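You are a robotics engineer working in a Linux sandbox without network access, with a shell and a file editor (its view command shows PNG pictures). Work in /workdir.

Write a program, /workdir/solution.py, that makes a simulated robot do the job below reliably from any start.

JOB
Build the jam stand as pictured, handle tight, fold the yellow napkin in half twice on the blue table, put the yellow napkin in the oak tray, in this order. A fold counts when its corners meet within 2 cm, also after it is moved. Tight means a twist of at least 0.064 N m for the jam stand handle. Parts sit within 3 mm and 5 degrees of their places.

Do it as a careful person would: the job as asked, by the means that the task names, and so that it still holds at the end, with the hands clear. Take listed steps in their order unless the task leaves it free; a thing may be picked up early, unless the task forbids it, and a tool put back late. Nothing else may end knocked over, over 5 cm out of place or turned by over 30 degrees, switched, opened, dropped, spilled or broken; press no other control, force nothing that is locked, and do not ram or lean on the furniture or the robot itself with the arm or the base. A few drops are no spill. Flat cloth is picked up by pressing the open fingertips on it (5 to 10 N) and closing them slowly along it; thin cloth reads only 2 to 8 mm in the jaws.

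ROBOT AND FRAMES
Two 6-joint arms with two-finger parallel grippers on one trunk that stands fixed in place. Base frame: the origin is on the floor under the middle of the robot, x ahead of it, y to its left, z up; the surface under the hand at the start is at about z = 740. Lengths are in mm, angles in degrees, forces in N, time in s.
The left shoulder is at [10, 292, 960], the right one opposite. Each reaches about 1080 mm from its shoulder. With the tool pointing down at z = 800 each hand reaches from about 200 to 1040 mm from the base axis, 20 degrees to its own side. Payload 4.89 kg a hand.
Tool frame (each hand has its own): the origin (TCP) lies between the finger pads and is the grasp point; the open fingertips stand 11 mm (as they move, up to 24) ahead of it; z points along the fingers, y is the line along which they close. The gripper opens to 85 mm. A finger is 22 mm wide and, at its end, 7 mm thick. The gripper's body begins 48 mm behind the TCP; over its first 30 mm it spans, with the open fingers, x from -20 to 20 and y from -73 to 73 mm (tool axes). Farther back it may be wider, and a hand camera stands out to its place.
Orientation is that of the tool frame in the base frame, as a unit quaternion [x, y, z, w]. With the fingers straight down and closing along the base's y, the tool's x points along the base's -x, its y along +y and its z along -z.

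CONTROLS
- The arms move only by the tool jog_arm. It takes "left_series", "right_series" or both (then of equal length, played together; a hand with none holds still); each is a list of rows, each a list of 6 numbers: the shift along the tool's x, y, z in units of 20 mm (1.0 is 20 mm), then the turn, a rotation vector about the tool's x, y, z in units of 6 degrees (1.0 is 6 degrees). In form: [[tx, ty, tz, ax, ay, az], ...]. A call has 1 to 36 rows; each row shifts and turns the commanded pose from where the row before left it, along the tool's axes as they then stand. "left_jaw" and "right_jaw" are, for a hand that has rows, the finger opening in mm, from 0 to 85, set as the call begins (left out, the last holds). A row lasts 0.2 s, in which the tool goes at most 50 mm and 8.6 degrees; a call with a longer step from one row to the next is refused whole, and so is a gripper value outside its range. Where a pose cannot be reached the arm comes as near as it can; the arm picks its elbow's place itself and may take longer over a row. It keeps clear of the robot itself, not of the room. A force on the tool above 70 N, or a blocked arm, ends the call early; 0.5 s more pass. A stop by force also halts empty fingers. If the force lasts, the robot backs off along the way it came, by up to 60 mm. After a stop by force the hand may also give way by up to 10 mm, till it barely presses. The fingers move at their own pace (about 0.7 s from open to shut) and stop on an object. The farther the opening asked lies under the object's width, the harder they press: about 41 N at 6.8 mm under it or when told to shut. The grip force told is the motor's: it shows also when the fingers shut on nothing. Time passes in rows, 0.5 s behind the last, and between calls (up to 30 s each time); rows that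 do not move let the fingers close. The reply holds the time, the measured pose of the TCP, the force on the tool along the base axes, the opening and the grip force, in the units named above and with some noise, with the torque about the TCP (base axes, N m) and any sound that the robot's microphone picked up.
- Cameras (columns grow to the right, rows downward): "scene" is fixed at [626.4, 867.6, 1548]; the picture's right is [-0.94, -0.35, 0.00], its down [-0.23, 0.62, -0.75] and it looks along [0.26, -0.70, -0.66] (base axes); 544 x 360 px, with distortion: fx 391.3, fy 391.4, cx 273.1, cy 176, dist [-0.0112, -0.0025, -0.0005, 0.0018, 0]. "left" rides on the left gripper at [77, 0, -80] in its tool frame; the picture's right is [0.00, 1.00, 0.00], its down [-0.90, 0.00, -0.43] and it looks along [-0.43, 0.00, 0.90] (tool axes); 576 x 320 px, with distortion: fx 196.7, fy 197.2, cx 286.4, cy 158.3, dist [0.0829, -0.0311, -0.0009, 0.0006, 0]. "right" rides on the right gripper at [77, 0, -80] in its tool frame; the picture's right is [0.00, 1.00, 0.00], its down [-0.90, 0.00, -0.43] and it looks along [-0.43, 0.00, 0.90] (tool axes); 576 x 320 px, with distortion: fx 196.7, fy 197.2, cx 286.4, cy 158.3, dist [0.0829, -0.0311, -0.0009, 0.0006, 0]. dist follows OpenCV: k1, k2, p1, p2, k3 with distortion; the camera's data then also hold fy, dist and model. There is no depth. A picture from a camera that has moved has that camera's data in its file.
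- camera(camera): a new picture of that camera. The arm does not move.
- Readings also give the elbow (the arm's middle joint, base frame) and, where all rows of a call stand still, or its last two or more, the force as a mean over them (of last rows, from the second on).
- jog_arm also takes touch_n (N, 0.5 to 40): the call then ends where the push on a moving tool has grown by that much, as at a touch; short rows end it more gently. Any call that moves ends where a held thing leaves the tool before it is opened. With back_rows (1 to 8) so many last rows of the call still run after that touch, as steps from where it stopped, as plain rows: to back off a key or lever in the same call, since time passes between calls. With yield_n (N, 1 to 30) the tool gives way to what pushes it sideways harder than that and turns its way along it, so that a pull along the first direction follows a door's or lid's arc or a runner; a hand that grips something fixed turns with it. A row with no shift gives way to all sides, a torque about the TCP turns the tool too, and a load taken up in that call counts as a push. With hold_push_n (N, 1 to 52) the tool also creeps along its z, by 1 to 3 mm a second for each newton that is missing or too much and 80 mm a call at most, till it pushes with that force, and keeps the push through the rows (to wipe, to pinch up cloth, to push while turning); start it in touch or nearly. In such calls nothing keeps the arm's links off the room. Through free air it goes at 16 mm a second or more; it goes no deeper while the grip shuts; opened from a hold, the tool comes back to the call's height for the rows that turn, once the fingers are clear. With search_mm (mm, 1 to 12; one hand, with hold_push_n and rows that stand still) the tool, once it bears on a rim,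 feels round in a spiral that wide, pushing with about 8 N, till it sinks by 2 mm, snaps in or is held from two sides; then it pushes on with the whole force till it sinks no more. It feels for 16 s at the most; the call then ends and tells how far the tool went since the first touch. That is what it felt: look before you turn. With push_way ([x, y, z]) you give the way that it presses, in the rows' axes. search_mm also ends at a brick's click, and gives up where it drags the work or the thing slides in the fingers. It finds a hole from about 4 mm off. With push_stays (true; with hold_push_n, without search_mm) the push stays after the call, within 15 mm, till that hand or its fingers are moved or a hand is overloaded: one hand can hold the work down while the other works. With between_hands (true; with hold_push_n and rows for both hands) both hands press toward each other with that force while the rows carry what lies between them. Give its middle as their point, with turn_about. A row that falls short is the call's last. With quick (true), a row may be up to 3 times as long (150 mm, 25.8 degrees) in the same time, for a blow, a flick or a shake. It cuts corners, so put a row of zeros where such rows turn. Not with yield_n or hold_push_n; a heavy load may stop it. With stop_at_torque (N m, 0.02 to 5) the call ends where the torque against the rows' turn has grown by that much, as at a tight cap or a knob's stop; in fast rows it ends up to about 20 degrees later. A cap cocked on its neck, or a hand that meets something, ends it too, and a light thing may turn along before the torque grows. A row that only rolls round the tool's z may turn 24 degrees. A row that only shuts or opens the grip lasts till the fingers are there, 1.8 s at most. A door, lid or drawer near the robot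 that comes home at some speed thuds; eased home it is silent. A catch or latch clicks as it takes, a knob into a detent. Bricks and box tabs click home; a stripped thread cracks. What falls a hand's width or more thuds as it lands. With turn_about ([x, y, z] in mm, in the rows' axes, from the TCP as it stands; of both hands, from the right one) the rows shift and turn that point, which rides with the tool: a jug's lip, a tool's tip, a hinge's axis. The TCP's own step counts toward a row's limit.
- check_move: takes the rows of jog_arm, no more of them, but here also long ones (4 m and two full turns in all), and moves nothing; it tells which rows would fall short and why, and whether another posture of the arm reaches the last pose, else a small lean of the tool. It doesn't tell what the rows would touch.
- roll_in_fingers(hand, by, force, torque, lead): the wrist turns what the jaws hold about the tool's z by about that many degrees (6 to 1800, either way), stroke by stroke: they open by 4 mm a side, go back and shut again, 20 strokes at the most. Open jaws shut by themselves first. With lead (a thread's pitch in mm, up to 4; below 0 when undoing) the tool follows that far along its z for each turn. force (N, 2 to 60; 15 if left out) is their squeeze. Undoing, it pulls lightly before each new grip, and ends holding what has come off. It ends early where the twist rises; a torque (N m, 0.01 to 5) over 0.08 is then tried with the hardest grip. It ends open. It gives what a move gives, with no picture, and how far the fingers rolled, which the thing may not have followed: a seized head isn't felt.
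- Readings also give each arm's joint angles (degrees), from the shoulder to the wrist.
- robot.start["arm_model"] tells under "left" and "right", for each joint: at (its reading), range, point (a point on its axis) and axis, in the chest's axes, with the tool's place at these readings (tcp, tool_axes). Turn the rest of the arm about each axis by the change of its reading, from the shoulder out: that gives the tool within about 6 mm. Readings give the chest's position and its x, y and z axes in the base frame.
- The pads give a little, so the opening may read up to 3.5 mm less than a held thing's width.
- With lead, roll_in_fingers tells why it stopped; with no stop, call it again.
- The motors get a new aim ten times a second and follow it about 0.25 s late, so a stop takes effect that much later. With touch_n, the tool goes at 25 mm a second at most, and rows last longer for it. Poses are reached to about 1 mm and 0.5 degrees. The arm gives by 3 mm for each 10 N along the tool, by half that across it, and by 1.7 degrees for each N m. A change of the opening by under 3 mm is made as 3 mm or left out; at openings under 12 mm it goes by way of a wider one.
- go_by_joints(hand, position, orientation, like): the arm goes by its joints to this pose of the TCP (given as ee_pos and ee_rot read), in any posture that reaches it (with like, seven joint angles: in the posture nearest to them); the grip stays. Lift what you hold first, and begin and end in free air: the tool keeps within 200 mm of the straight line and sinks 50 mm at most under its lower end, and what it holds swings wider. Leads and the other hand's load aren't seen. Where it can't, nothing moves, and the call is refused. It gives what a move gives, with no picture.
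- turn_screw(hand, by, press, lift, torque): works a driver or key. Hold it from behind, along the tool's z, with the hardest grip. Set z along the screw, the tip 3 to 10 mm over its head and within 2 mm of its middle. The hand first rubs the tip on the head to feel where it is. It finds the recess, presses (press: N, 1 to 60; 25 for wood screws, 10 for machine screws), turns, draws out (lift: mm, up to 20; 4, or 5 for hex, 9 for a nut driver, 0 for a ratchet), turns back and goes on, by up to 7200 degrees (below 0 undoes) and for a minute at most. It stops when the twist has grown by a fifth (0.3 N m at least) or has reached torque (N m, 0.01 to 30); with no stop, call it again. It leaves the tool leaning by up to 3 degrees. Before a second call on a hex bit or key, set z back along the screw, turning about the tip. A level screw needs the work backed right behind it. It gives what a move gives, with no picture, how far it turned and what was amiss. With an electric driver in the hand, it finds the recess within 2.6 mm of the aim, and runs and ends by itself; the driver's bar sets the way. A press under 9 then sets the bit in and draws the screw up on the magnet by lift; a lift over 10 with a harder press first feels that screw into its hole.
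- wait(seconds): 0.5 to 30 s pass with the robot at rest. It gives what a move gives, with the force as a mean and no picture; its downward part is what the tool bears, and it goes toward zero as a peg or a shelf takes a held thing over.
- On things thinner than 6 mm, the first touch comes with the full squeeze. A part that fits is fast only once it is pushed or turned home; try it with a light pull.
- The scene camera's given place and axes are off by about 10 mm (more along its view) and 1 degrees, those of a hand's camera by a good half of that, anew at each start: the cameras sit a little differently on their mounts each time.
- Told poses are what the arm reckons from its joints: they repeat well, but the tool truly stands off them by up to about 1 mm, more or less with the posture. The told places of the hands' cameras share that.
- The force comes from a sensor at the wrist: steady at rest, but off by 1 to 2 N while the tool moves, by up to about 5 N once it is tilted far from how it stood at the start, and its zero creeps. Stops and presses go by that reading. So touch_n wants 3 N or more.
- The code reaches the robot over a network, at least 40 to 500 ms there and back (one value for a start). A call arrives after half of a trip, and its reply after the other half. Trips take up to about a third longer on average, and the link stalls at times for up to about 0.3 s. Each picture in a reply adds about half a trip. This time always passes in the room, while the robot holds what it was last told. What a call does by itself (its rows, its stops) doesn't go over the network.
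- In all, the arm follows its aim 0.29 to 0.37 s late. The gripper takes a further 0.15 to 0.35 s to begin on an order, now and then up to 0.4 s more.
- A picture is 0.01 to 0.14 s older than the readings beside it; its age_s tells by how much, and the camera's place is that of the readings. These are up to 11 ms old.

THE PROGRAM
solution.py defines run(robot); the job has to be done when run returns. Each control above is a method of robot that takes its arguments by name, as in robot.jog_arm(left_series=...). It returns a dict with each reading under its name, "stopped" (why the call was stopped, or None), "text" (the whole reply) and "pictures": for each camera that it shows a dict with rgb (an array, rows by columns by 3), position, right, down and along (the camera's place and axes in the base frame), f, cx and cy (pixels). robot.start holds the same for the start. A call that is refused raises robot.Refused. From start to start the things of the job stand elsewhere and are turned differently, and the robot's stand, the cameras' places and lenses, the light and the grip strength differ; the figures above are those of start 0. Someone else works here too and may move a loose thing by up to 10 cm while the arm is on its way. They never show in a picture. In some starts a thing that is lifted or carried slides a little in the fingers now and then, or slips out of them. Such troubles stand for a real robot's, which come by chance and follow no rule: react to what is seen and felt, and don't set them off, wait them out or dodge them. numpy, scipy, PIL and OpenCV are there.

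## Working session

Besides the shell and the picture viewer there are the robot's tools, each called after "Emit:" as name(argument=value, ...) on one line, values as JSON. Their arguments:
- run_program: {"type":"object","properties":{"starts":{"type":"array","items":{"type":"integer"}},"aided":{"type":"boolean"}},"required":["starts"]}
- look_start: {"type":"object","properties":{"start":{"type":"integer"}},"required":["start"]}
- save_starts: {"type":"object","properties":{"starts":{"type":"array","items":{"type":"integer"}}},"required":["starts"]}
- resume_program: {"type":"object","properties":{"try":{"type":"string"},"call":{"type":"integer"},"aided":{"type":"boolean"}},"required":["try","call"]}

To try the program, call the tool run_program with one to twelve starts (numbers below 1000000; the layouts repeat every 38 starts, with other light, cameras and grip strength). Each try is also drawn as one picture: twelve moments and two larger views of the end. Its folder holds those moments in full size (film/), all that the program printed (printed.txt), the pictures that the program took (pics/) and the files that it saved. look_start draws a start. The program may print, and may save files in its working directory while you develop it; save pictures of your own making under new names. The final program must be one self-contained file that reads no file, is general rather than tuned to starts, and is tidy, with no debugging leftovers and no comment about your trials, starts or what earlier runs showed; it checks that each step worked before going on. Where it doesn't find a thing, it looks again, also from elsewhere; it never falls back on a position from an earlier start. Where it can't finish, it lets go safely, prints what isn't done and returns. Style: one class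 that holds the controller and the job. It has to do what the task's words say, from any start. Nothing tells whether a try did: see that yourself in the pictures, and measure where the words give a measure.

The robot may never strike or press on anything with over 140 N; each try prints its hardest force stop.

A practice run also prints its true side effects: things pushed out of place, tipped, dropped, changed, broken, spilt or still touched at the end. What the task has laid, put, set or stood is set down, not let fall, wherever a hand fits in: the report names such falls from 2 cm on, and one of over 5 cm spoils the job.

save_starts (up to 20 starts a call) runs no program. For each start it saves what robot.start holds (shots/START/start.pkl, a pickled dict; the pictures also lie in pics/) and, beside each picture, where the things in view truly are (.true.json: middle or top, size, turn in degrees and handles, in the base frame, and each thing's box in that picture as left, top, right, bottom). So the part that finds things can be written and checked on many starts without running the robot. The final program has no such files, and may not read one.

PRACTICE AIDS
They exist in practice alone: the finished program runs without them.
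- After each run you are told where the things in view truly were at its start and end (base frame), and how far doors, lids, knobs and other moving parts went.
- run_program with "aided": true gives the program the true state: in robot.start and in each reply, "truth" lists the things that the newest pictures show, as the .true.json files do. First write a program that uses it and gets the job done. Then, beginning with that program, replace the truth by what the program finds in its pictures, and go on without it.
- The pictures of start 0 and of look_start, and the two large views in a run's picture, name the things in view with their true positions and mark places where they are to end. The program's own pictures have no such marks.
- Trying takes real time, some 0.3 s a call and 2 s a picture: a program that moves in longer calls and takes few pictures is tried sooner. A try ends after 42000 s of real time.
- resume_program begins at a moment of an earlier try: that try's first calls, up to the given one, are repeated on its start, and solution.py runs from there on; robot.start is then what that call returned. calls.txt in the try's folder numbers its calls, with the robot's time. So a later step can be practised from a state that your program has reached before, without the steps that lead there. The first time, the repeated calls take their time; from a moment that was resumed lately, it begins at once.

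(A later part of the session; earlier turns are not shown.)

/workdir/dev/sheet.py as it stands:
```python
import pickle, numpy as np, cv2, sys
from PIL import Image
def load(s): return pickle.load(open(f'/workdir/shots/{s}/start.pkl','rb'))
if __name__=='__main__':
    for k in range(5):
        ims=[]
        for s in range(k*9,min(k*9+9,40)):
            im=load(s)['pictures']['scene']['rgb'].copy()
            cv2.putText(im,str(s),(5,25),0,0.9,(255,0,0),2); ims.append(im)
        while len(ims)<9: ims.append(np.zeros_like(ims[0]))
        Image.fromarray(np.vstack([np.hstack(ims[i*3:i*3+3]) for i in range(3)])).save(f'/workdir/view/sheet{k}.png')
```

View /workdir/view/sheet0.png

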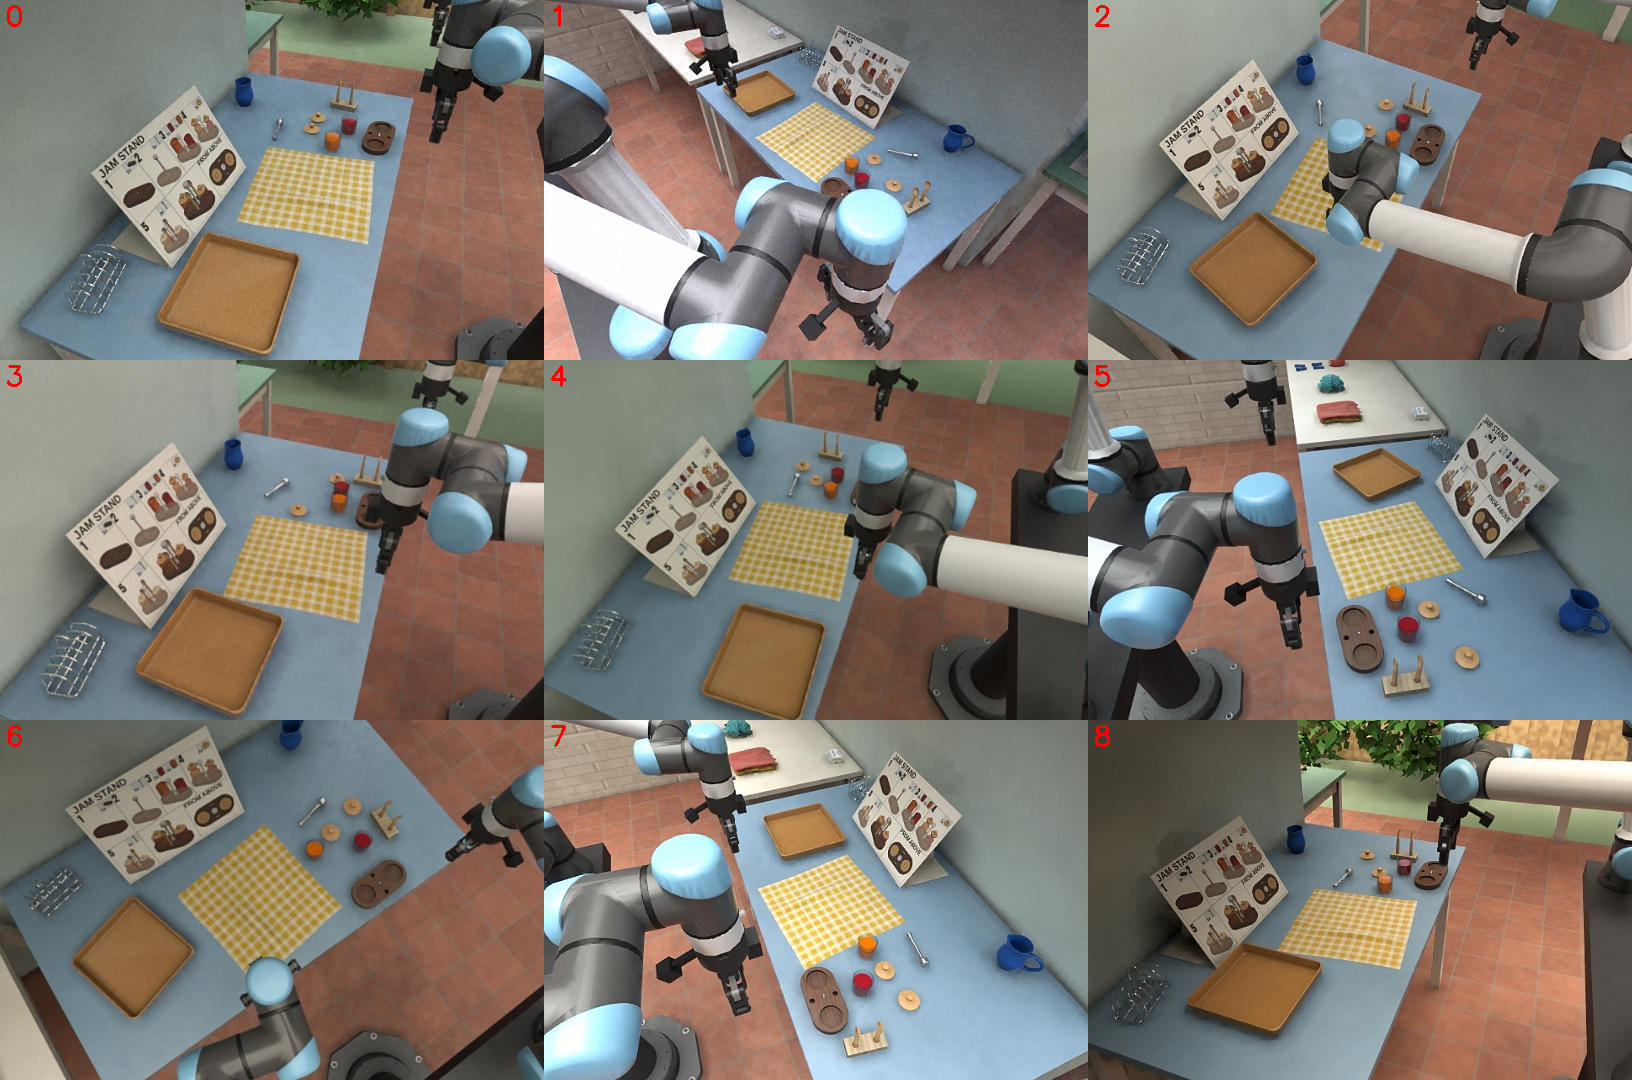

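View /workdir/view/sheet1.png

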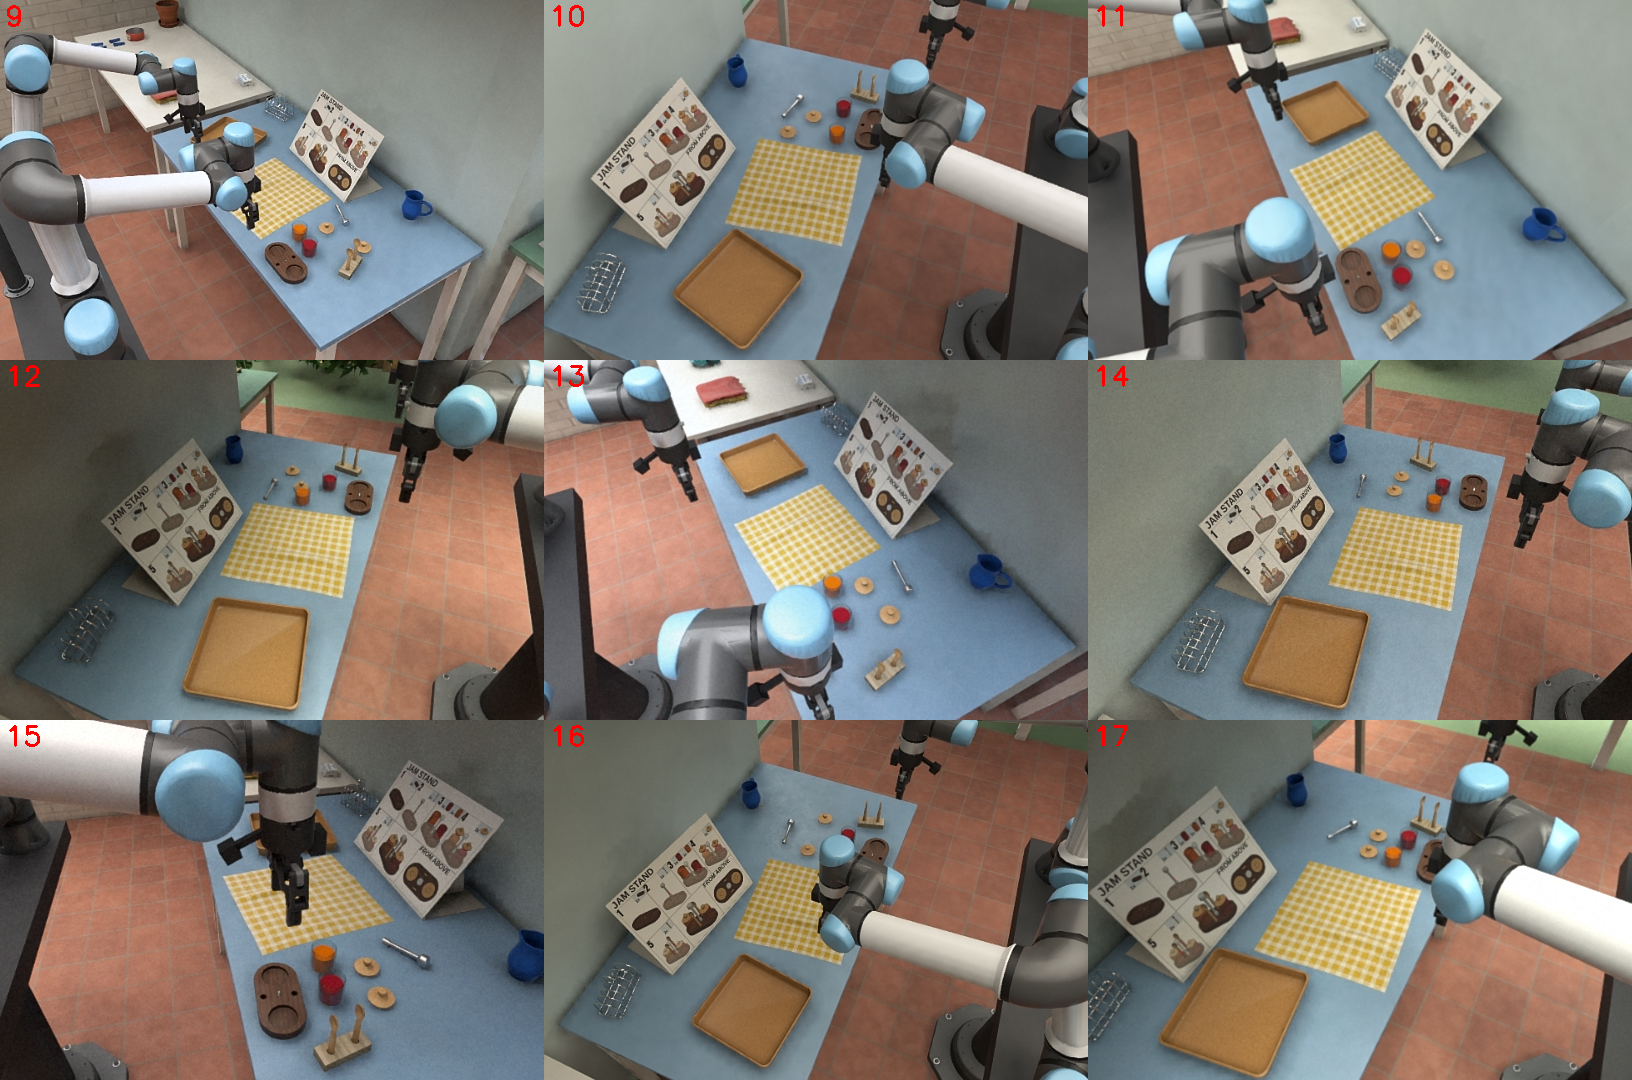

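```bash
cd /workdir && python3 - <<'E'
import json,sys
sys.path.insert(0,'dev')
from sheet import load
import numpy as np
for s in range(40):
    d=load(s)
    nap=[t for t in json.load(open(f'/workdir/shots/{s}/pics/000_scene.true.json'))['things'] if t['name']=='yellow napkin']
    print(s,d['left_ee_pos'],d['left_ee_rot'],d['right_ee_pos'],d['right_ee_rot'],d['chest position'],[[int(v) for v in c[:2]] for c in nap[0]['own_corners']],nap[0]['top_z'],d['pictures']['right']['f'],d['pictures']['right']['rgb'].shape, d['pictures']['scene']['rgb'].shape)
for c in ['left','right','scene']:
  for s in range(40):
    for t in json.load(open(f'/workdir/shots/{s}/pics/000_{c}.true.json'))['things']:
        if t['name']=='oak tray': print(t);break
    else: continue
    break
E
```

```text
0 [554.7, 82.4, 1066.0] [0.0, 1.0, 0.0, 0.0] [588.2, -394.5, 1080.0] [0.0, 1.0, -0.001, -0.001] [-0.1, 0.1, 960.1] [[637, 177], [679, -172], [1034, -129], [991, 221]] 751.0 196.7 (320, 576, 3) (360, 544, 3)
1 [542.6, 140.2, 1033.7] [0.0, 1.0, 0.0, 0.0] [353.4, -662.3, 1071.6] [0.0, 1.0, 0.0, 0.0] [-0.1, 0.0, 960.1] [[637, 177], [679, -172], [1034, -129], [991, 221]] 751.0 196.7 (320, 576, 3) (360, 544, 3)
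2 [706.5, 256.8, 990.1] [0.0, 1.0, 0.0, 0.0] [606.8, -398.3, 1058.4] [0.0, 1.0, -0.001, 0.0] [0.0, -0.0, 960.1] [[637, 177], [679, -172], [1034, -129], [991, 221]] 751.0 196.7 (320, 576, 3) (360, 544, 3)
3 [622.7, 186.1, 999.2] [0.0, 1.0, 0.0, -0.001] [598.8, -402.6, 1008.6] [0.001, 1.0, 0.0, 0.0] [-0.0, 0.0, 959.8] [[637, 177], [679, -172], [1034, -129], [991, 221]] 751.0 196.7 (320, 576, 3) (360, 544, 3)
4 [577.7, 197.0, 1016.6] [0.0, 1.0, 0.0, 0.0] [680.6, -378.5, 1039.4] [0.0, 1.0, -0.001, 0.0] [-0.1, -0.0, 960.0] [[637, 177], [679, -172], [1034, -129], [991, 221]] 751.0 196.7 (320, 576, 3) (360, 544, 3)
5 [536.0, 163.5, 1083.2] [0.0, 1.0, 0.0, 0.0] [553.2, -387.0, 982.1] [0.001, 1.0, 0.0, 0.001] [0.0, -0.0, 959.8] [[637, 177], [679, -172], [1034, -129], [991, 221]] 751.0 196.7 (320, 576, 3) (360, 544, 3)
6 [610.4, 135.9, 990.9] [0.0, 1.0, 0.0, 0.0] [608.1, -416.4, 1038.1] [0.0, 1.0, 0.0, 0.0] [0.1, -0.3, 959.9] [[637, 177], [679, -172], [1034, -129], [991, 221]] 751.0 196.7 (320, 576, 3) (360, 544, 3)
7 [587.1, 142.1, 1001.5] [0.0, 1.0, 0.0, 0.0] [508.0, -331.0, 1074.2] [0.0, 1.0, 0.0, 0.0] [0.2, 0.2, 960.1] [[637, 177], [679, -172], [1034, -129], [991, 221]] 751.0 196.7 (320, 576, 3) (360, 544, 3)
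8 [551.0, 103.2, 1075.8] [0.0, 1.0, 0.0, 0.0] [635.8, -337.3, 1081.2] [0.0, 1.0, 0.0, 0.0] [-0.0, -0.0, 960.0] [[637, 177], [679, -172], [1034, -129], [991, 221]] 751.0 196.7 (320, 576, 3) (360, 544, 3)
9 [616.3, 210.7, 989.1] [0.0, 1.0, 0.0, 0.0] [531.7, -316.5, 1038.9] [0.001, 1.0, -0.001, 0.001] [-0.1, -0.0, 960.1] [[637, 177], [679, -172], [1034, -129], [991, 221]] 751.0 196.7 (320, 576, 3) (360, 544, 3)
10 [545.3, 130.1, 1086.1] [0.0, 1.0, 0.0, 0.0] [537.8, -352.6, 1055.4] [0.001, 1.0, -0.001, 0.0] [-0.0, 0.0, 960.1] [[637, 177], [679, -172], [1034, -129], [991, 221]] 751.0 196.7 (320, 576, 3) (360, 544, 3)
11 [642.8, 183.2, 1022.9] [0.0, 1.0, 0.0, 0.001] [551.6, -357.3, 1023.5] [0.0, 1.0, 0.0, 0.0] [-0.0, -0.1, 960.0] [[637, 177], [679, -172], [1034, -129], [991, 221]] 751.0 196.7 (320, 576, 3) (360, 544, 3)
12 [550.8, 105.9, 1090.6] [0.0, 1.0, 0.0, 0.0] [619.9, -424.8, 1024.5] [0.0, 1.0, 0.0, -0.001] [0.0, -0.1, 960.0] [[637, 177], [679, -172], [1034, -129], [991, 221]] 751.0 196.7 (320, 576, 3) (360, 544, 3)
13 [551.9, 98.2, 1024.9] [0.0, 1.0, 0.0, 0.0] [625.9, -484.3, 1013.4] [0.0, 1.0, 0.0, 0.0] [-0.0, -0.1, 960.0] [[637, 177], [679, -172], [1034, -129], [991, 221]] 751.0 196.7 (320, 576, 3) (360, 544, 3)
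14 [540.4, 145.5, 1069.5] [0.001, 1.0, 0.0, 0.0] [498.8, -326.8, 983.7] [0.0, 1.0, 0.0, -0.001] [0.0, 0.0, 960.0] [[637, 177], [679, -172], [1034, -129], [991, 221]] 751.0 196.7 (320, 576, 3) (360, 544, 3)
15 [533.1, 172.2, 1018.9] [0.0, 1.0, -0.001, 0.0] [676.7, -362.4, 1041.2] [0.0, 1.0, -0.002, 0.001] [0.1, 0.0, 960.0] [[637, 177], [679, -172], [1034, -129], [991, 221]] 751.0 196.7 (320, 576, 3) (360, 544, 3)
16 [674.0, 182.8, 986.1] [0.0, 1.0, 0.0, 0.0] [633.6, -339.9, 1045.4] [0.0, 1.0, 0.0, 0.0] [-0.1, -0.1, 960.0] [[637, 177], [679, -172], [1034, -129], [991, 221]] 751.0 196.7 (320, 576, 3) (360, 544, 3)
17 [553.6, 86.8, 1025.3] [0.0, 1.0, 0.0, 0.0] [618.7, -470.8, 1009.0] [0.0, 1.0, 0.0, 0.0] [-0.1, 0.1, 960.1] [[637, 177], [679, -172], [1034, -129], [991, 221]] 751.0 196.7 (320, 576, 3) (360, 544, 3)
18 [615.3, 127.4, 1008.6] [0.0, 1.0, 0.0, 0.0] [634.3, -347.2, 1006.7] [0.0, 1.0, 0.0, 0.0] [0.0, -0.1, 959.9] [[637, 177], [679, -172], [1034, -129], [991, 221]] 751.0 196.7 (320, 576, 3) (360, 544, 3)
19 [647.2, 140.7, 1012.2] [0.001, 1.0, 0.0, 0.0] [631.3, -323.4, 986.5] [0.0, 1.0, 0.0, 0.0] [-0.0, -0.1, 960.1] [[637, 177], [679, -172], [1034, -129], [991, 221]] 751.0 196.7 (320, 576, 3) (360, 544, 3)
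20 [551.6, 102.4, 991.0] [0.004, 1.0, 0.003, 0.002] [567.1, -333.6, 1057.9] [0.0, 1.0, 0.0, 0.0] [-0.1, 0.2, 959.9] [[637, 177], [679, -172], [1034, -129], [991, 221]] 751.0 196.7 (320, 576, 3) (360, 544, 3)
21 [662.3, 221.1, 1007.5] [0.0, 1.0, 0.0, 0.0] [492.4, -350.8, 1047.8] [0.0, 1.0, 0.0, 0.0] [-0.0, 0.0, 959.9] [[637, 177], [679, -172], [1034, -129], [991, 221]] 751.0 196.7 (320, 576, 3) (360, 544, 3)
22 [554.8, 79.8, 1077.7] [0.0, 1.0, 0.001, 0.0] [690.3, -372.0, 1043.9] [-0.001, 1.0, -0.001, 0.0] [0.1, 0.0, 960.0] [[637, 177], [679, -172], [1034, -129], [991, 221]] 751.0 196.7 (320, 576, 3) (360, 544, 3)
23 [601.2, 160.9, 996.5] [0.0, 1.0, 0.0, 0.0] [564.0, -392.5, 1064.5] [0.0, 1.0, -0.001, 0.0] [-0.1, 0.1, 960.0] [[637, 177], [679, -172], [1034, -129], [991, 221]] 751.0 196.7 (320, 576, 3) (360, 544, 3)
24 [542.6, 141.5, 1080.3] [0.0, 1.0, 0.0, 0.0] [507.8, -395.6, 1086.0] [0.0, 1.0, -0.001, 0.0] [0.0, -0.0, 960.0] [[637, 177], [679, -172], [1034, -129], [991, 221]] 751.0 196.7 (320, 576, 3) (360, 544, 3)
25 [542.2, 142.6, 1088.1] [0.0, 1.0, 0.0, 0.0] [620.3, -446.5, 1014.9] [0.0, 1.0, 0.0, 0.0] [-0.0, 0.1, 960.0] [[637, 177], [679, -172], [1034, -129], [991, 221]] 751.0 196.7 (320, 576, 3) (360, 544, 3)
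26 [537.6, 158.5, 1073.6] [0.0, 1.0, 0.0, 0.0] [635.2, -379.8, 1086.4] [0.0, 1.0, -0.001, 0.0] [-0.2, -0.0, 959.9] [[637, 177], [679, -172], [1034, -129], [991, 221]] 751.0 196.7 (320, 576, 3) (360, 544, 3)
27 [651.0, 225.2, 1041.4] [0.0, 1.0, 0.0, 0.0] [506.2, -326.5, 1060.1] [0.0, 1.0, 0.0, 0.001] [-0.0, 0.0, 960.0] [[637, 177], [679, -172], [1034, -129], [991, 221]] 751.0 196.7 (320, 576, 3) (360, 544, 3)
28 [591.9, 147.5, 1073.5] [0.0, 1.0, 0.0, 0.0] [501.9, -382.9, 1021.5] [0.0, 1.0, -0.002, 0.001] [0.0, 0.1, 960.0] [[637, 177], [679, -172], [1034, -129], [991, 221]] 751.0 196.7 (320, 576, 3) (360, 544, 3)
29 [540.2, 149.1, 1011.5] [0.0, 1.0, 0.0, 0.0] [557.2, -402.9, 999.8] [0.0, 1.0, 0.0, 0.0] [0.1, 0.0, 959.9] [[637, 177], [679, -172], [1034, -129], [991, 221]] 751.0 196.7 (320, 576, 3) (360, 544, 3)
30 [531.4, 178.0, 1007.9] [0.0, 1.0, 0.0, 0.0] [360.2, -666.7, 997.7] [-0.001, 1.0, -0.001, 0.0] [-0.0, -0.1, 960.0] [[637, 177], [679, -172], [1034, -129], [991, 221]] 751.0 196.7 (320, 576, 3) (360, 544, 3)
31 [625.5, 185.0, 1007.4] [0.0, 1.0, 0.0, 0.0] [645.2, -329.3, 1080.4] [0.0, 1.0, -0.001, 0.0] [0.1, -0.1, 960.1] [[637, 177], [679, -172], [1034, -129], [991, 221]] 751.0 196.7 (320, 576, 3) (360, 544, 3)
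32 [606.2, 134.3, 1036.3] [0.0, 1.0, 0.0, 0.0] [528.4, -352.4, 1032.8] [0.0, 1.0, 0.0, 0.0] [-0.0, 0.2, 960.2] [[637, 177], [679, -172], [1034, -129], [991, 221]] 751.0 196.7 (320, 576, 3) (360, 544, 3)
33 [537.1, 162.5, 1064.7] [0.0, 1.0, 0.001, 0.002] [597.3, -372.9, 1004.6] [0.001, 1.0, 0.001, -0.001] [-0.0, -0.0, 959.9] [[637, 177], [679, -172], [1034, -129], [991, 221]] 751.0 196.7 (320, 576, 3) (360, 544, 3)
34 [639.0, 101.0, 981.3] [0.001, 1.0, 0.0, 0.0] [619.0, -434.9, 1025.3] [-0.001, 1.0, 0.0, 0.0] [-0.1, 0.0, 960.0] [[637, 177], [679, -172], [1034, -129], [991, 221]] 751.0 196.7 (320, 576, 3) (360, 544, 3)
35 [551.9, 95.0, 1088.0] [0.0, 1.0, 0.0, 0.0] [650.0, -399.1, 987.5] [0.0, 1.0, 0.0, 0.0] [0.1, 0.1, 960.0] [[637, 177], [679, -172], [1034, -129], [991, 221]] 751.0 196.7 (320, 576, 3) (360, 544, 3)
36 [580.5, 181.2, 987.0] [0.0, 1.0, 0.0, 0.0] [632.8, -404.9, 1004.2] [0.0, 1.0, 0.001, 0.0] [-0.0, -0.0, 959.9] [[637, 177], [679, -172], [1034, -129], [991, 221]] 751.0 196.7 (320, 576, 3) (360, 544, 3)
37 [668.8, 233.5, 1035.5] [0.0, 1.0, 0.0, 0.0] [366.2, -663.7, 982.5] [0.001, 1.0, 0.001, -0.001] [0.1, 0.1, 959.8] [[637, 177], [679, -172], [1034, -129], [991, 221]] 751.0 196.7 (320, 576, 3) (360, 544, 3)
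38 [535.7, 165.2, 1074.0] [0.0, 1.0, 0.0, 0.0] [644.6, -411.7, 1009.7] [0.0, 1.0, 0.0, 0.0] [0.1, 0.0, 959.8] [[637, 177], [679, -172], [1034, -129], [991, 221]] 751.0 196.7 (320, 576, 3) (360, 544, 3)
39 [548.6, 116.7, 1085.1] [0.0, 1.0, 0.0, 0.0] [555.6, -384.9, 1085.1] [0.0, 1.0, -0.001, 0.0] [-0.2, -0.1, 960.0] [[637, 177], [679, -172], [1034, -129], [991, 221]] 751.0 196.7 (320, 576, 3) (360, 544, 3)
{'name': 'oak tray', 'centre': [921.0, 396.0, 757.0], 'size': [260.0, 260.0, 35.0], 'yaw': -102.0, 'tilt': 0, 'foot_top_z': [740.0, 775.0], 'box': [283, 152, 458, 280]}
{'name': 'oak tray', 'centre': [921.0, 396.0, 757.0], 'size': [260.0, 260.0, 35.0], 'yaw': -102.0, 'tilt': 0, 'foot_top_z': [740.0, 775.0], 'box': [527, 179, 603, 286]}
{'name': 'oak tray', 'centre': [921.0, 396.0, 757.0], 'size': [260.0, 260.0, 35.0], 'yaw': -102.0, 'tilt': 0, 'foot_top_z': [740.0, 775.0], 'box': [101, 212, 229, 328]}
```

```bash
cd /workdir && cat > dev/base.py <<'E'
import numpy as np, cv2, pickle
from scipy.spatial.transform import Rotation as Rot
DOWN = np.diag([-1.0, 1.0, -1.0])
def rz(a): return Rot.from_euler('z', a, degrees=True).as_matrix()
def ry(a): return Rot.from_euler('y', a, degrees=True).as_matrix()
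def rx(a): return Rot.from_euler('x', a, degrees=True).as_matrix()
class B:
    def __init__(s, robot):
        s.r = robot; s.last = robot.start; s.n = 0
    def pose(s, h):
        return np.array(s.last[h+'_ee_pos'], float), Rot.from_quat(s.last[h+'_ee_rot']).as_matrix()
    def rows(s, h, way, step=40., turn=8., start=None):
        p, R = start or s.pose(h); out = []
        for q, Q in way:
            q = np.array(q, float); Q = R if Q is None else Q
            w = Rot.from_matrix(R.T @ Q).as_rotvec(degrees=True)
            n = max(1, int(np.ceil(max(np.linalg.norm(q-p)/step, np.linalg.norm(w)/turn))))
            d = (q-p)/n; dR = Rot.from_rotvec(w/n, degrees=True).as_matrix()
            for i in range(n):
                out.append([float(v) for v in np.r_[R.T@d/20, w/n/6]]); R = R@dR
            p = q
        return out
    def jog(s, h, rows, jaw=None, **kw):
        for i in range(0, len(rows), 36):
            a = {h+'_series': rows[i:i+36]}
            if jaw is not None: a[h+'_jaw'] = jaw
            s.last = s.r.jog_arm(**a, **kw)
            if s.last['stopped']: break
        return s.last
    def go(s, h, p, R=None, jaw=None, step=40., turn=8., **kw):
        s.jog(h, s.rows(h, [(p, R)], step, turn), jaw, **kw)
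        s.say(h, 'go %s' % np.round(p,1))
        return s.last
    def say(s, h, t=''):
        l = s.last
        print(t, h, 't', l['time_s'], l[h+'_ee_pos'], l[h+'_ee_rot'], 'F', l[h+'_force'], 'T', l[h+'_torque'], 'w', l[h+'_width'], l[h+'_gripper_force'], 'stop', l['stopped'], list(l.get('pictures', {}) or {}))
    def snap(s, c, name=''):
        s.last = s.r.camera(camera=c); s.n += 1
        d = dict(s.last['pictures'][c]); d['reply'] = {k: v for k, v in s.last.items() if k != 'pictures'}
        pickle.dump(d, open('p%02d_%s_%s.pkl' % (s.n, c, name), 'wb'))
        return d
E
cat > dev/e1.py <<'E'
def run(robot):
    b = B(robot)
    T = {}
    for t in robot.start['truth'] if isinstance(robot.start['truth'], list) else robot.start['truth']['things']:
        T.setdefault(t['name'], []).append(t)
    print(T)
    R = ry(-25) @ DOWN
    b.go('left', [850, 170, 1050], R)
    print(b.last['text'])
    b.snap('left', 'card')
    b.go('left', [1010, 170, 990], R); b.snap('left', 'card')
    b.go('left', [1040, 260, 980], R); b.snap('left', 'card')
    b.go('left', [1040, 80, 980], R); b.snap('left', 'card')
    b.go('left', [1010, 80, 890], R); b.snap('left', 'card')
    b.go('left', [1010, 240, 890], R); b.snap('left', 'card')
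    b.snap('scene')
    b.go('left', [700, 300, 1050], DOWN)
    b.go('right', [700, -294, 900], DOWN); b.snap('right', 'base')
    b.go('right', [690, -294, 830], DOWN); b.snap('right', 'base')
    b.go('right', [810, -260, 860], DOWN); b.snap('right', 'pots')
    b.go('right', [920, -300, 830], DOWN); b.snap('right', 'lids')
    b.go('right', [1020, -222, 810], DOWN); b.snap('right', 'handle')
    b.go('right', [900, -300, 920], DOWN)
    b.go('right', [848, -465, 910], DOWN); b.snap('right', 'spoons')
    b.go('right', [760, -465, 880], ry(-15)@DOWN); b.snap('right', 'spoons')
    b.go('right', [760, -360, 920], DOWN);
    b.go('right', [848, -400, 890], rz(-90)@DOWN); b.snap('right', 'spoons')
    print(b.last['text'])
E
cat dev/base.py dev/e1.py > solution.py
```

```text
(no output)
```

Emit:
run_program(starts=[0], aided=true)

```text
start 0: the program crashed; ended at 3 s after 2 calls; force stops 0; side effects: none; picture: runs/003_start0/film.png
truly, at the start (base frame, mm): jam stand base middle [686.0, -294.0, 755.0], turned -94.0 degrees; marmalade pot middle [827.0, -198.0, 770.0], turned -97.0 degrees; jam pot lid middle [920.0, -272.0, 754.0], turned -82.0 degrees; raspberry jam pot middle [796.0, -308.0, 770.0], turned -99.0 degrees; jam pot lid middle [918.0, -349.0, 754.0], turned -91.0 degrees; jam spoon middle [822.0, -463.0, 804.0], turned -94.0 degrees; jam spoon middle [874.0, -467.0, 804.0], turned -94.0 degrees; jam stand handle middle [1033.0, -222.0, 751.0], turned -166.0 degrees; yellow napkin middle [835.0, 25.0, 741.0], its own corners [[637.0, 177.0, 741.0], [679.0, -172.0, 741.0], [1034.0, -129.0, 741.0], [991.0, 221.0, 741.0]], 99% lying open; blue table top [960.0, 20.0, 740.0], turned -90.0 degrees; napkin tray top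 [903.0, 428.0, 745.0], turned -87.0 degrees; spoon block middle [848.0, -465.0, 751.0], turned -94.0 degrees
truly, at the end (base frame, mm): jam stand base middle [686.0, -294.0, 755.0], turned -94.0 degrees; marmalade pot middle [827.0, -198.0, 770.0], turned -97.0 degrees; jam pot lid middle [920.0, -272.0, 754.0], turned -82.0 degrees; raspberry jam pot middle [796.0, -308.0, 770.0], turned -99.0 degrees; jam pot lid middle [918.0, -349.0, 754.0], turned -91.0 degrees; jam spoon middle [822.0, -463.0, 804.0], turned -94.0 degrees; jam spoon middle [874.0, -467.0, 804.0], turned -94.0 degrees; jam stand handle middle [1033.0, -222.0, 751.0], turned -166.0 degrees; yellow napkin middle [835.0, 25.0, 741.0], its own corners [[637.0, 177.0, 741.0], [679.0, -172.0, 741.0], [1034.0, -129.0, 741.0], [991.0, 221.0, 741.0]], 99% lying open; blue table top [960.0, 20.0, 740.0], turned -90.0 degrees; napkin tray top [903.0, 428.0, 745.0], turned -87.0 degrees; leaflet middle [1162.0, 207.0, 873.0], turned -92.0 degrees; oak tray middle [903.0, 428.0, 757.0], turned -87.0 degrees; spoon block middle [848.0, -465.0, 751.0], turned -94.0 degrees
116.0], 'yaw': -166.0, 'tilt': 87, 'foot_top_z': [728.0, 774.0]}], 'yellow napkin': [{'name': 'yellow napkin', 'centre': [835.0, 25.0, 741.0], 'corners': [[991.0, 221.0, 741.0], [637.0, 177.0, 741.0], [679.0, -172.0, 741.0], [1034.0, -129.0, 741.0]], 'top_z': 751.0, 'own_corners': [[637.0, 177.0, 741.0], [679.0, -172.0, 741.0], [1034.0, -129.0, 741.0], [991.0, 221.0, 741.0]], 'lies_open': 0.99}], 'blue table': [{'name': 'blue table', 'top': [960.0, 20.0, 740.0], 'size': [1290.0, 710.0], 'yaw': -90.0}], 'napkin tray': [{'name': 'napkin tray', 'top': [903.0, 428.0, 745.0], 'size': [240.0, 240.0], 'yaw': -87.0}], 'spoon block': [{'name':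 'spoon block', 'centre': [848.0, -465.0, 751.0], 'size': [40.0, 100.0, 22.0], 'yaw': -94.0, 'tilt': 0, 'foot_top_z': [740.0, 762.0]}]}
go [ 850  170 1050] left t 2.4 [849.7, 169.8, 1049.8] [0.001, 0.977, 0.002, 0.215] F [0.3, -0.3, -1.0] T [0.04, -0.05, 0.05] w 85.2 0.1 stop None []
time_s: 2.4
left_ee_pos: [849.7, 169.8, 1049.8]
left_ee_rot: [0.001, 0.977, 0.002, 0.215]
left_force: [0.3, -0.3, -1.0]
left_torque: [0.04, -0.05, 0.05]
left_width: 85.2
left_gripper_force: 0.1
left_joint angles: [9.5, 35.2, 0.0, 66.4, 126.1, 94.2, 8.5]
left_elbow: [301.0, 373.0, 1307.0]
right_ee_pos: [588.2, -394.4, 1080.1]
right_ee_rot: [0.0, 1.0, -0.001, -0.001]
right_force: [0.4, -0.1, 0.1]
right_torque: [0.02, 0.05, 0.01]
right_width: 85.2
right_gripper_force: 0.1
right_joint angles: [-11.8, 3.4, 0.0, 95.7, 99.1, 90.1, -11.9]
right_elbow: [86.2, -418.0, 1383.9]
left joints allow a turn about the tool's z of: [180.0, -160.0]
chest position: [-0.1, 0.1, 960.1]
chest axes: [[1.0, 0.0, 0.0], [0.0, 1.0, 0.0], [0.0, 0.0, 1.0]]
Traceback (most recent call last):
  File "solution.py", line 52, in run
    b.go('left', [1010, 170, 990], R); b.snap('left', 'card')
    ~~~~^^^^^^^^^^^^^^^^^^^^^^^^^^^^^
  File "solution.py", line 31, in go
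    s.jog(h, s.rows(h, [(p, R)], step, turn), jaw, **kw)
             ~~~~~~^^^^^^^^^^^^^^^^^^^^^^^^^
  File "solution.py", line 13, in rows
    p, R = start or s.pose(h); out = []
                    ~~~~~~^^^
  File "solution.py", line 11, in pose
    return np.array(s.last[h+'_ee_pos'], float), Rot.from_quat(s.last[h+'_ee_rot']).as_matrix()
                    ~~~~~~^^^^^^^^^^^^^
KeyError: 'left_ee_pos'
```

```bash
cd /workdir && python3 - <<'E'
s=open('dev/base.py').read()
s=s.replace("""        s.last = s.r.camera(camera=c); s.n += 1
        d = dict(s.last['pictures'][c]); d['reply'] = {k: v for k, v in s.last.items() if k != 'pictures'}
""","""        got = s.r.camera(camera=c); s.n += 1; s.got = got
        d = dict(got['pictures'][c]); d['reply'] = {k: v for k, v in s.last.items() if k != 'pictures'}
        d['truth'] = got.get('truth')
""")
open('dev/base.py','w').write(s)
E
sed -i "s/    print(T)/    print([t for t in T])/" dev/e1.py; echo "    print(b.got.keys(), b.got['text'], b.got['truth'])" >> dev/e1.py; cat dev/base.py dev/e1.py > solution.py; ls runs/* 
```

```text
calls.txt
film
film.png
p01_left_card.pkl
pics
printed.txt
solution.py
```

Emit:
run_program(starts=[0], aided=true)

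```text
start 0: the program ran to its end; ended at 39 s after 32 calls; force stops 0; side effects: none; picture: runs/004_start0/film.png
truly, at the start (base frame, mm): jam stand base middle [686.0, -294.0, 755.0], turned -94.0 degrees; marmalade pot middle [827.0, -198.0, 770.0], turned -97.0 degrees; jam pot lid middle [920.0, -272.0, 754.0], turned -82.0 degrees; raspberry jam pot middle [796.0, -308.0, 770.0], turned -99.0 degrees; jam pot lid middle [918.0, -349.0, 754.0], turned -91.0 degrees; jam spoon middle [822.0, -463.0, 804.0], turned -94.0 degrees; jam spoon middle [874.0, -467.0, 804.0], turned -94.0 degrees; jam stand handle middle [1033.0, -222.0, 751.0], turned -166.0 degrees; yellow napkin middle [835.0, 25.0, 741.0], its own corners [[637.0, 177.0, 741.0], [679.0, -172.0, 741.0], [1034.0, -129.0, 741.0], [991.0, 221.0, 741.0]], 99% lying open; blue table top [960.0, 20.0, 740.0], turned -90.0 degrees; napkin tray top [903.0, 428.0, 745.0], turned -87.0 degrees; spoon block middle [848.0, -465.0, 751.0], turned -94.0 degrees
truly, at the end (base frame, mm): jam stand base middle [686.0, -294.0, 755.0], turned -94.0 degrees; marmalade pot middle [827.0, -198.0, 770.0], turned -97.0 degrees; jam pot lid middle [920.0, -272.0, 754.0], turned -82.0 degrees; raspberry jam pot middle [796.0, -308.0, 770.0], turned -99.0 degrees; jam pot lid middle [918.0, -349.0, 754.0], turned -91.0 degrees; jam spoon middle [822.0, -463.0, 804.0], turned -94.0 degrees; jam spoon middle [874.0, -467.0, 804.0], turned -94.0 degrees; jam stand handle middle [1033.0, -222.0, 751.0], turned -166.0 degrees; yellow napkin middle [835.0, 25.0, 741.0], its own corners [[637.0, 177.0, 741.0], [679.0, -172.0, 741.0], [1034.0, -129.0, 741.0], [991.0, 221.0, 741.0]], 99%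 lying open; blue table top [960.0, 20.0, 740.0], turned -90.0 degrees; napkin tray top [903.0, 428.0, 745.0], turned -87.0 degrees; spoon block middle [848.0, -465.0, 751.0], turned -94.0 degrees; oak tray middle [903.0, 428.0, 757.0], turned -87.0 degrees; milk jug middle [1230.0, -380.0, 790.0], turned -70.0 degrees
07, 0.0]
right_width: 85.2
right_gripper_force: 0.1
right_joint angles: [-8.3, 45.9, 0.0, 62.5, 108.3, 89.9, 81.7]
right_elbow: [363.0, -456.9, 1256.0]
right joints allow a turn about the tool's z of: [90.0, -250.0]
chest position: [-0.1, 0.1, 960.1]
chest axes: [[1.0, 0.0, 0.0], [0.0, 1.0, 0.0], [0.0, 0.0, 1.0]]
dict_keys(['stopped', 'text', 'taken', 'truth', 'pictures']) taken [{'name': 'jam stand base', 'centre': [686.0, -294.0, 755.0], 'size': [186.0, 94.0, 31.0], 'yaw': -94.0, 'tilt': 0, 'foot_top_z': [740.0, 771.0]}, {'name': 'marmalade pot', 'centre': [827.0, -198.0, 770.0], 'size': [56.0, 56.0, 60.0], 'yaw': -97.0, 'tilt': 0, 'foot_top_z': [740.0, 800.0]}, {'name': 'jam pot lid', 'centre': [920.0, -272.0, 754.0], 'size': [56.0, 56.0, 29.0], 'yaw': -82.0, 'tilt': 0, 'foot_top_z': [740.0, 769.0]}, {'name': 'raspberry jam pot', 'centre': [796.0, -308.0, 770.0], 'size': [56.0, 56.0, 60.0], 'yaw': -99.0, 'tilt': 0, 'foot_top_z': [740.0, 800.0]}, {'name': 'jam pot lid', 'centre': [918.0, -349.0, 754.0], 'size': [56.0, 56.0, 29.0], 'yaw': -91.0, 'tilt': 0, 'foot_top_z': [740.0, 769.0]}, {'name': 'jam spoon', 'centre': [822.0, -463.0, 804.0], 'size': [25.0, 12.0, 116.0], 'yaw': -94.0, 'tilt': 0, 'foot_top_z': [746.0, 862.0]}, {'name': 'jam spoon', 'centre': [874.0, -467.0, 804.0], 'size': [25.0, 12.0, 116.0], 'yaw': -94.0, 'tilt': 0, 'foot_top_z': [746.0, 862.0]}, {'name': 'jam stand handle', 'centre': [1033.0, -222.0, 751.0], 'size': [28.0, 28.0, 116.0],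 'yaw': -166.0, 'tilt': 87, 'foot_top_z': [728.0, 774.0]}, {'name': 'yellow napkin', 'centre': [835.0, 25.0, 741.0], 'corners': [[991.0, 221.0, 741.0], [637.0, 177.0, 741.0], [679.0, -172.0, 741.0], [1034.0, -129.0, 741.0]], 'top_z': 751.0, 'own_corners': [[637.0, 177.0, 741.0], [679.0, -172.0, 741.0], [1034.0, -129.0, 741.0], [991.0, 221.0, 741.0]], 'lies_open': 0.99}, {'name': 'blue table', 'top': [960.0, 20.0, 740.0], 'size': [1290.0, 710.0], 'yaw': -90.0}, {'name': 'napkin tray', 'top': [903.0, 428.0, 745.0], 'size': [240.0, 240.0], 'yaw': -87.0}, {'name': 'spoon block', 'centre': [848.0, -465.0, 751.0], 'size': [40.0, 100.0, 22.0], 'yaw': -94.0, 'tilt': 0, 'foot_top_z': [740.0, 762.0]}, {'name': 'oak tray', 'centre': [903.0, 428.0, 757.0], 'size': [260.0, 260.0, 35.0], 'yaw': -87.0, 'tilt': 0, 'foot_top_z': [740.0, 775.0]}, {'name': 'milk jug', 'centre': [1230.0, -380.0, 790.0], 'size': [115.0, 75.0, 100.0], 'yaw': -70.0, 'tilt': 0, 'foot_top_z': [740.0, 840.0], 'handles': [[1248.0, -430.0, 804.0]]}]
```

```bash
cd /workdir; ls runs/004_start0 runs/004_start0/pics; grep '^go' runs/004_start0/printed.txt; cat > dev/mont.py <<'E'
import sys, pickle, numpy as np, cv2
from PIL import Image
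def rd(f):
    if f.endswith('.pkl'): return pickle.load(open(f,'rb'))['rgb']
    return np.array(Image.open(f).convert('RGB'))
def mont(ims, out, cols=2, scale=1.5, labels=None):
    ims=[cv2.resize(np.ascontiguousarray(i),None,fx=scale,fy=scale,interpolation=cv2.INTER_CUBIC) if scale!=1 else i.copy() for i in ims]
    H=max(i.shape[0] for i in ims); W=max(i.shape[1] for i in ims)
    rows=-(-len(ims)//cols); c=np.zeros((rows*H,cols*W,3),np.uint8)
    for k,i in enumerate(ims):
        if i.ndim==2: i=np.dstack([i]*3)
        if labels: i=np.ascontiguousarray(i); cv2.putText(i,labels[k],(3,14),0,0.45,(255,255,0),1)
        c[k//cols*H:k//cols*H+i.shape[0],k%cols*W:k%cols*W+i.shape[1]]=i
    Image.fromarray(c).save(out)
if __name__=='__main__':
    out,cols,scale=sys.argv[1],int(sys.argv[2]),float(sys.argv[3])
    mont([rd(f) for f in sys.argv[4:]],out,cols,scale,[f.split('/')[-1][:-4] for f in sys.argv[4:]])
E
python3 dev/mont.py view/a.png 2 1.6 runs/004_start0/p0[1-6]*.pkl
```

```text
runs/004_start0:
calls.txt
film
film.png
p01_left_card.pkl
p02_left_card.pkl
p03_left_card.pkl
p04_left_card.pkl
p05_left_card.pkl
p06_left_card.pkl
p07_scene_.pkl
p08_right_base.pkl
p09_right_base.pkl
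p10_right_pots.pkl
p11_right_lids.pkl
p12_right_handle.pkl
p13_right_spoons.pkl
p14_right_spoons.pkl
p15_right_spoons.pkl
pics
printed.txt
solution.py

runs/004_start0/pics:
000_left.json
000_left.png
000_right.json
000_right.png
000_scene.json
000_scene.png
002_left.json
002_left.png
005_left.json
005_left.png
007_left.json
007_left.png
009_left.json
009_left.png
012_left.json
012_left.png
014_left.json
014_left.png
015_scene.json
015_scene.png
019_right.json
019_right.png
021_right.json
021_right.png
023_right.json
023_right.png
026_right.json
026_right.png
028_right.json
028_right.png
032_right.json
032_right.png
034_right.json
034_right.png
038_right.json
038_right.png
go [ 850  170 1050] left t 2.4 [849.5, 169.3, 1050.5] [0.001, 0.977, 0.001, 0.215] F [0.4, -0.4, -0.9] T [0.05, -0.03, 0.05] w 85.2 0.1 stop None []
go [1010  170  990] left t 5.3 [1010.3, 171.0, 990.3] [-0.001, 0.976, -0.001, 0.218] F [0.3, -0.1, -0.7] T [0.02, -0.02, 0.04] w 85.2 0.1 stop None []
go [1040  260  980] left t 7.9 [1039.9, 258.6, 978.7] [-0.001, 0.976, -0.001, 0.218] F [0.3, 0.5, -0.3] T [-0.08, -0.01, 0.0] w 85.2 0.1 stop None []
go [1040   80  980] left t 9.2 [1037.8, 235.0, 979.7] [-0.001, 0.976, -0.001, 0.219] F [0.4, -0.1, -0.1] T [0.0, 0.03, 0.04] w 85.2 0.0 stop None []
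go [1010   80  890] left t 11.4 [1008.2, 80.5, 888.9] [-0.001, 0.976, -0.001, 0.218] F [0.3, 0.3, -0.5] T [-0.05, -0.01, 0.01] w 85.2 0.1 stop None []
go [1010  240  890] left t 13.3 [1012.1, 240.5, 891.1] [0.001, 0.976, 0.001, 0.217] F [0.0, 0.4, -1.1] T [-0.06, -0.1, 0.0] w 85.2 0.1 stop None []
go [ 700  300 1050] left t 17.7 [701.5, 301.2, 1051.6] [0.002, 1.0, 0.001, -0.002] F [0.0, -0.4, 0.4] T [0.06, -0.01, -0.02] w 85.2 0.2 stop None []
go [ 700 -294  900] right t 19.7 [700.0, -293.6, 900.6] [-0.001, 1.0, -0.002, -0.002] F [0.3, -0.1, 0.3] T [0.03, 0.02, 0.01] w 85.2 0.1 stop None []
go [ 690 -294  830] right t 21.2 [690.0, -294.0, 829.4] [0.0, 1.0, 0.001, 0.003] F [0.8, 0.4, 0.1] T [-0.04, 0.12, 0.01] w 85.2 0.0 stop None []
go [ 810 -260  860] right t 23.1 [810.2, -259.7, 859.9] [0.0, 1.0, -0.001, -0.001] F [0.5, 0.0, -0.3] T [0.01, 0.07, 0.0] w 85.2 0.1 stop None []
go [ 920 -300  830] right t 25.0 [919.8, -300.7, 830.9] [0.0, 1.0, 0.0, 0.0] F [0.5, 0.2, 0.0] T [-0.04, 0.08, 0.0] w 85.2 0.0 stop None []
go [1020 -222  810] right t 26.9 [968.3, -261.7, 819.2] [0.0, 1.0, 0.001, 0.004] F [0.9, 0.1, 0.0] T [-0.02, 0.14, 0.0] w 85.2 0.1 stop None []
go [ 900 -300  920] right t 28.8 [900.0, -300.2, 920.2] [0.0, 1.0, 0.0, 0.001] F [0.8, 0.5, -0.4] T [-0.06, 0.12, -0.02] w 85.2 0.1 stop None []
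go [ 848 -465  910] right t 30.8 [847.8, -465.3, 909.8] [0.0, 1.0, 0.0, 0.0] F [0.2, 0.4, 0.1] T [-0.04, 0.04, 0.0] w 85.2 0.0 stop None []
go [ 760 -465  880] right t 33.3 [761.0, -464.0, 881.0] [0.0, 0.992, 0.003, 0.129] F [-0.1, -0.4, 0.2] T [0.06, -0.01, -0.01] w 85.2 0.1 stop None []
go [ 760 -360  920] right t 35.9 [759.5, -361.3, 918.9] [0.0, 1.0, -0.002, -0.001] F [0.4, 0.1, -0.2] T [-0.02, 0.08, 0.0] w 85.2 0.0 stop None []
go [ 848 -400  890] right t 39.1 [848.0, -399.7, 889.6] [0.708, 0.707, 0.0, -0.001] F [0.6, 0.2, -0.2] T [-0.02, 0.07, 0.0] w 85.2 0.1 stop None []
```

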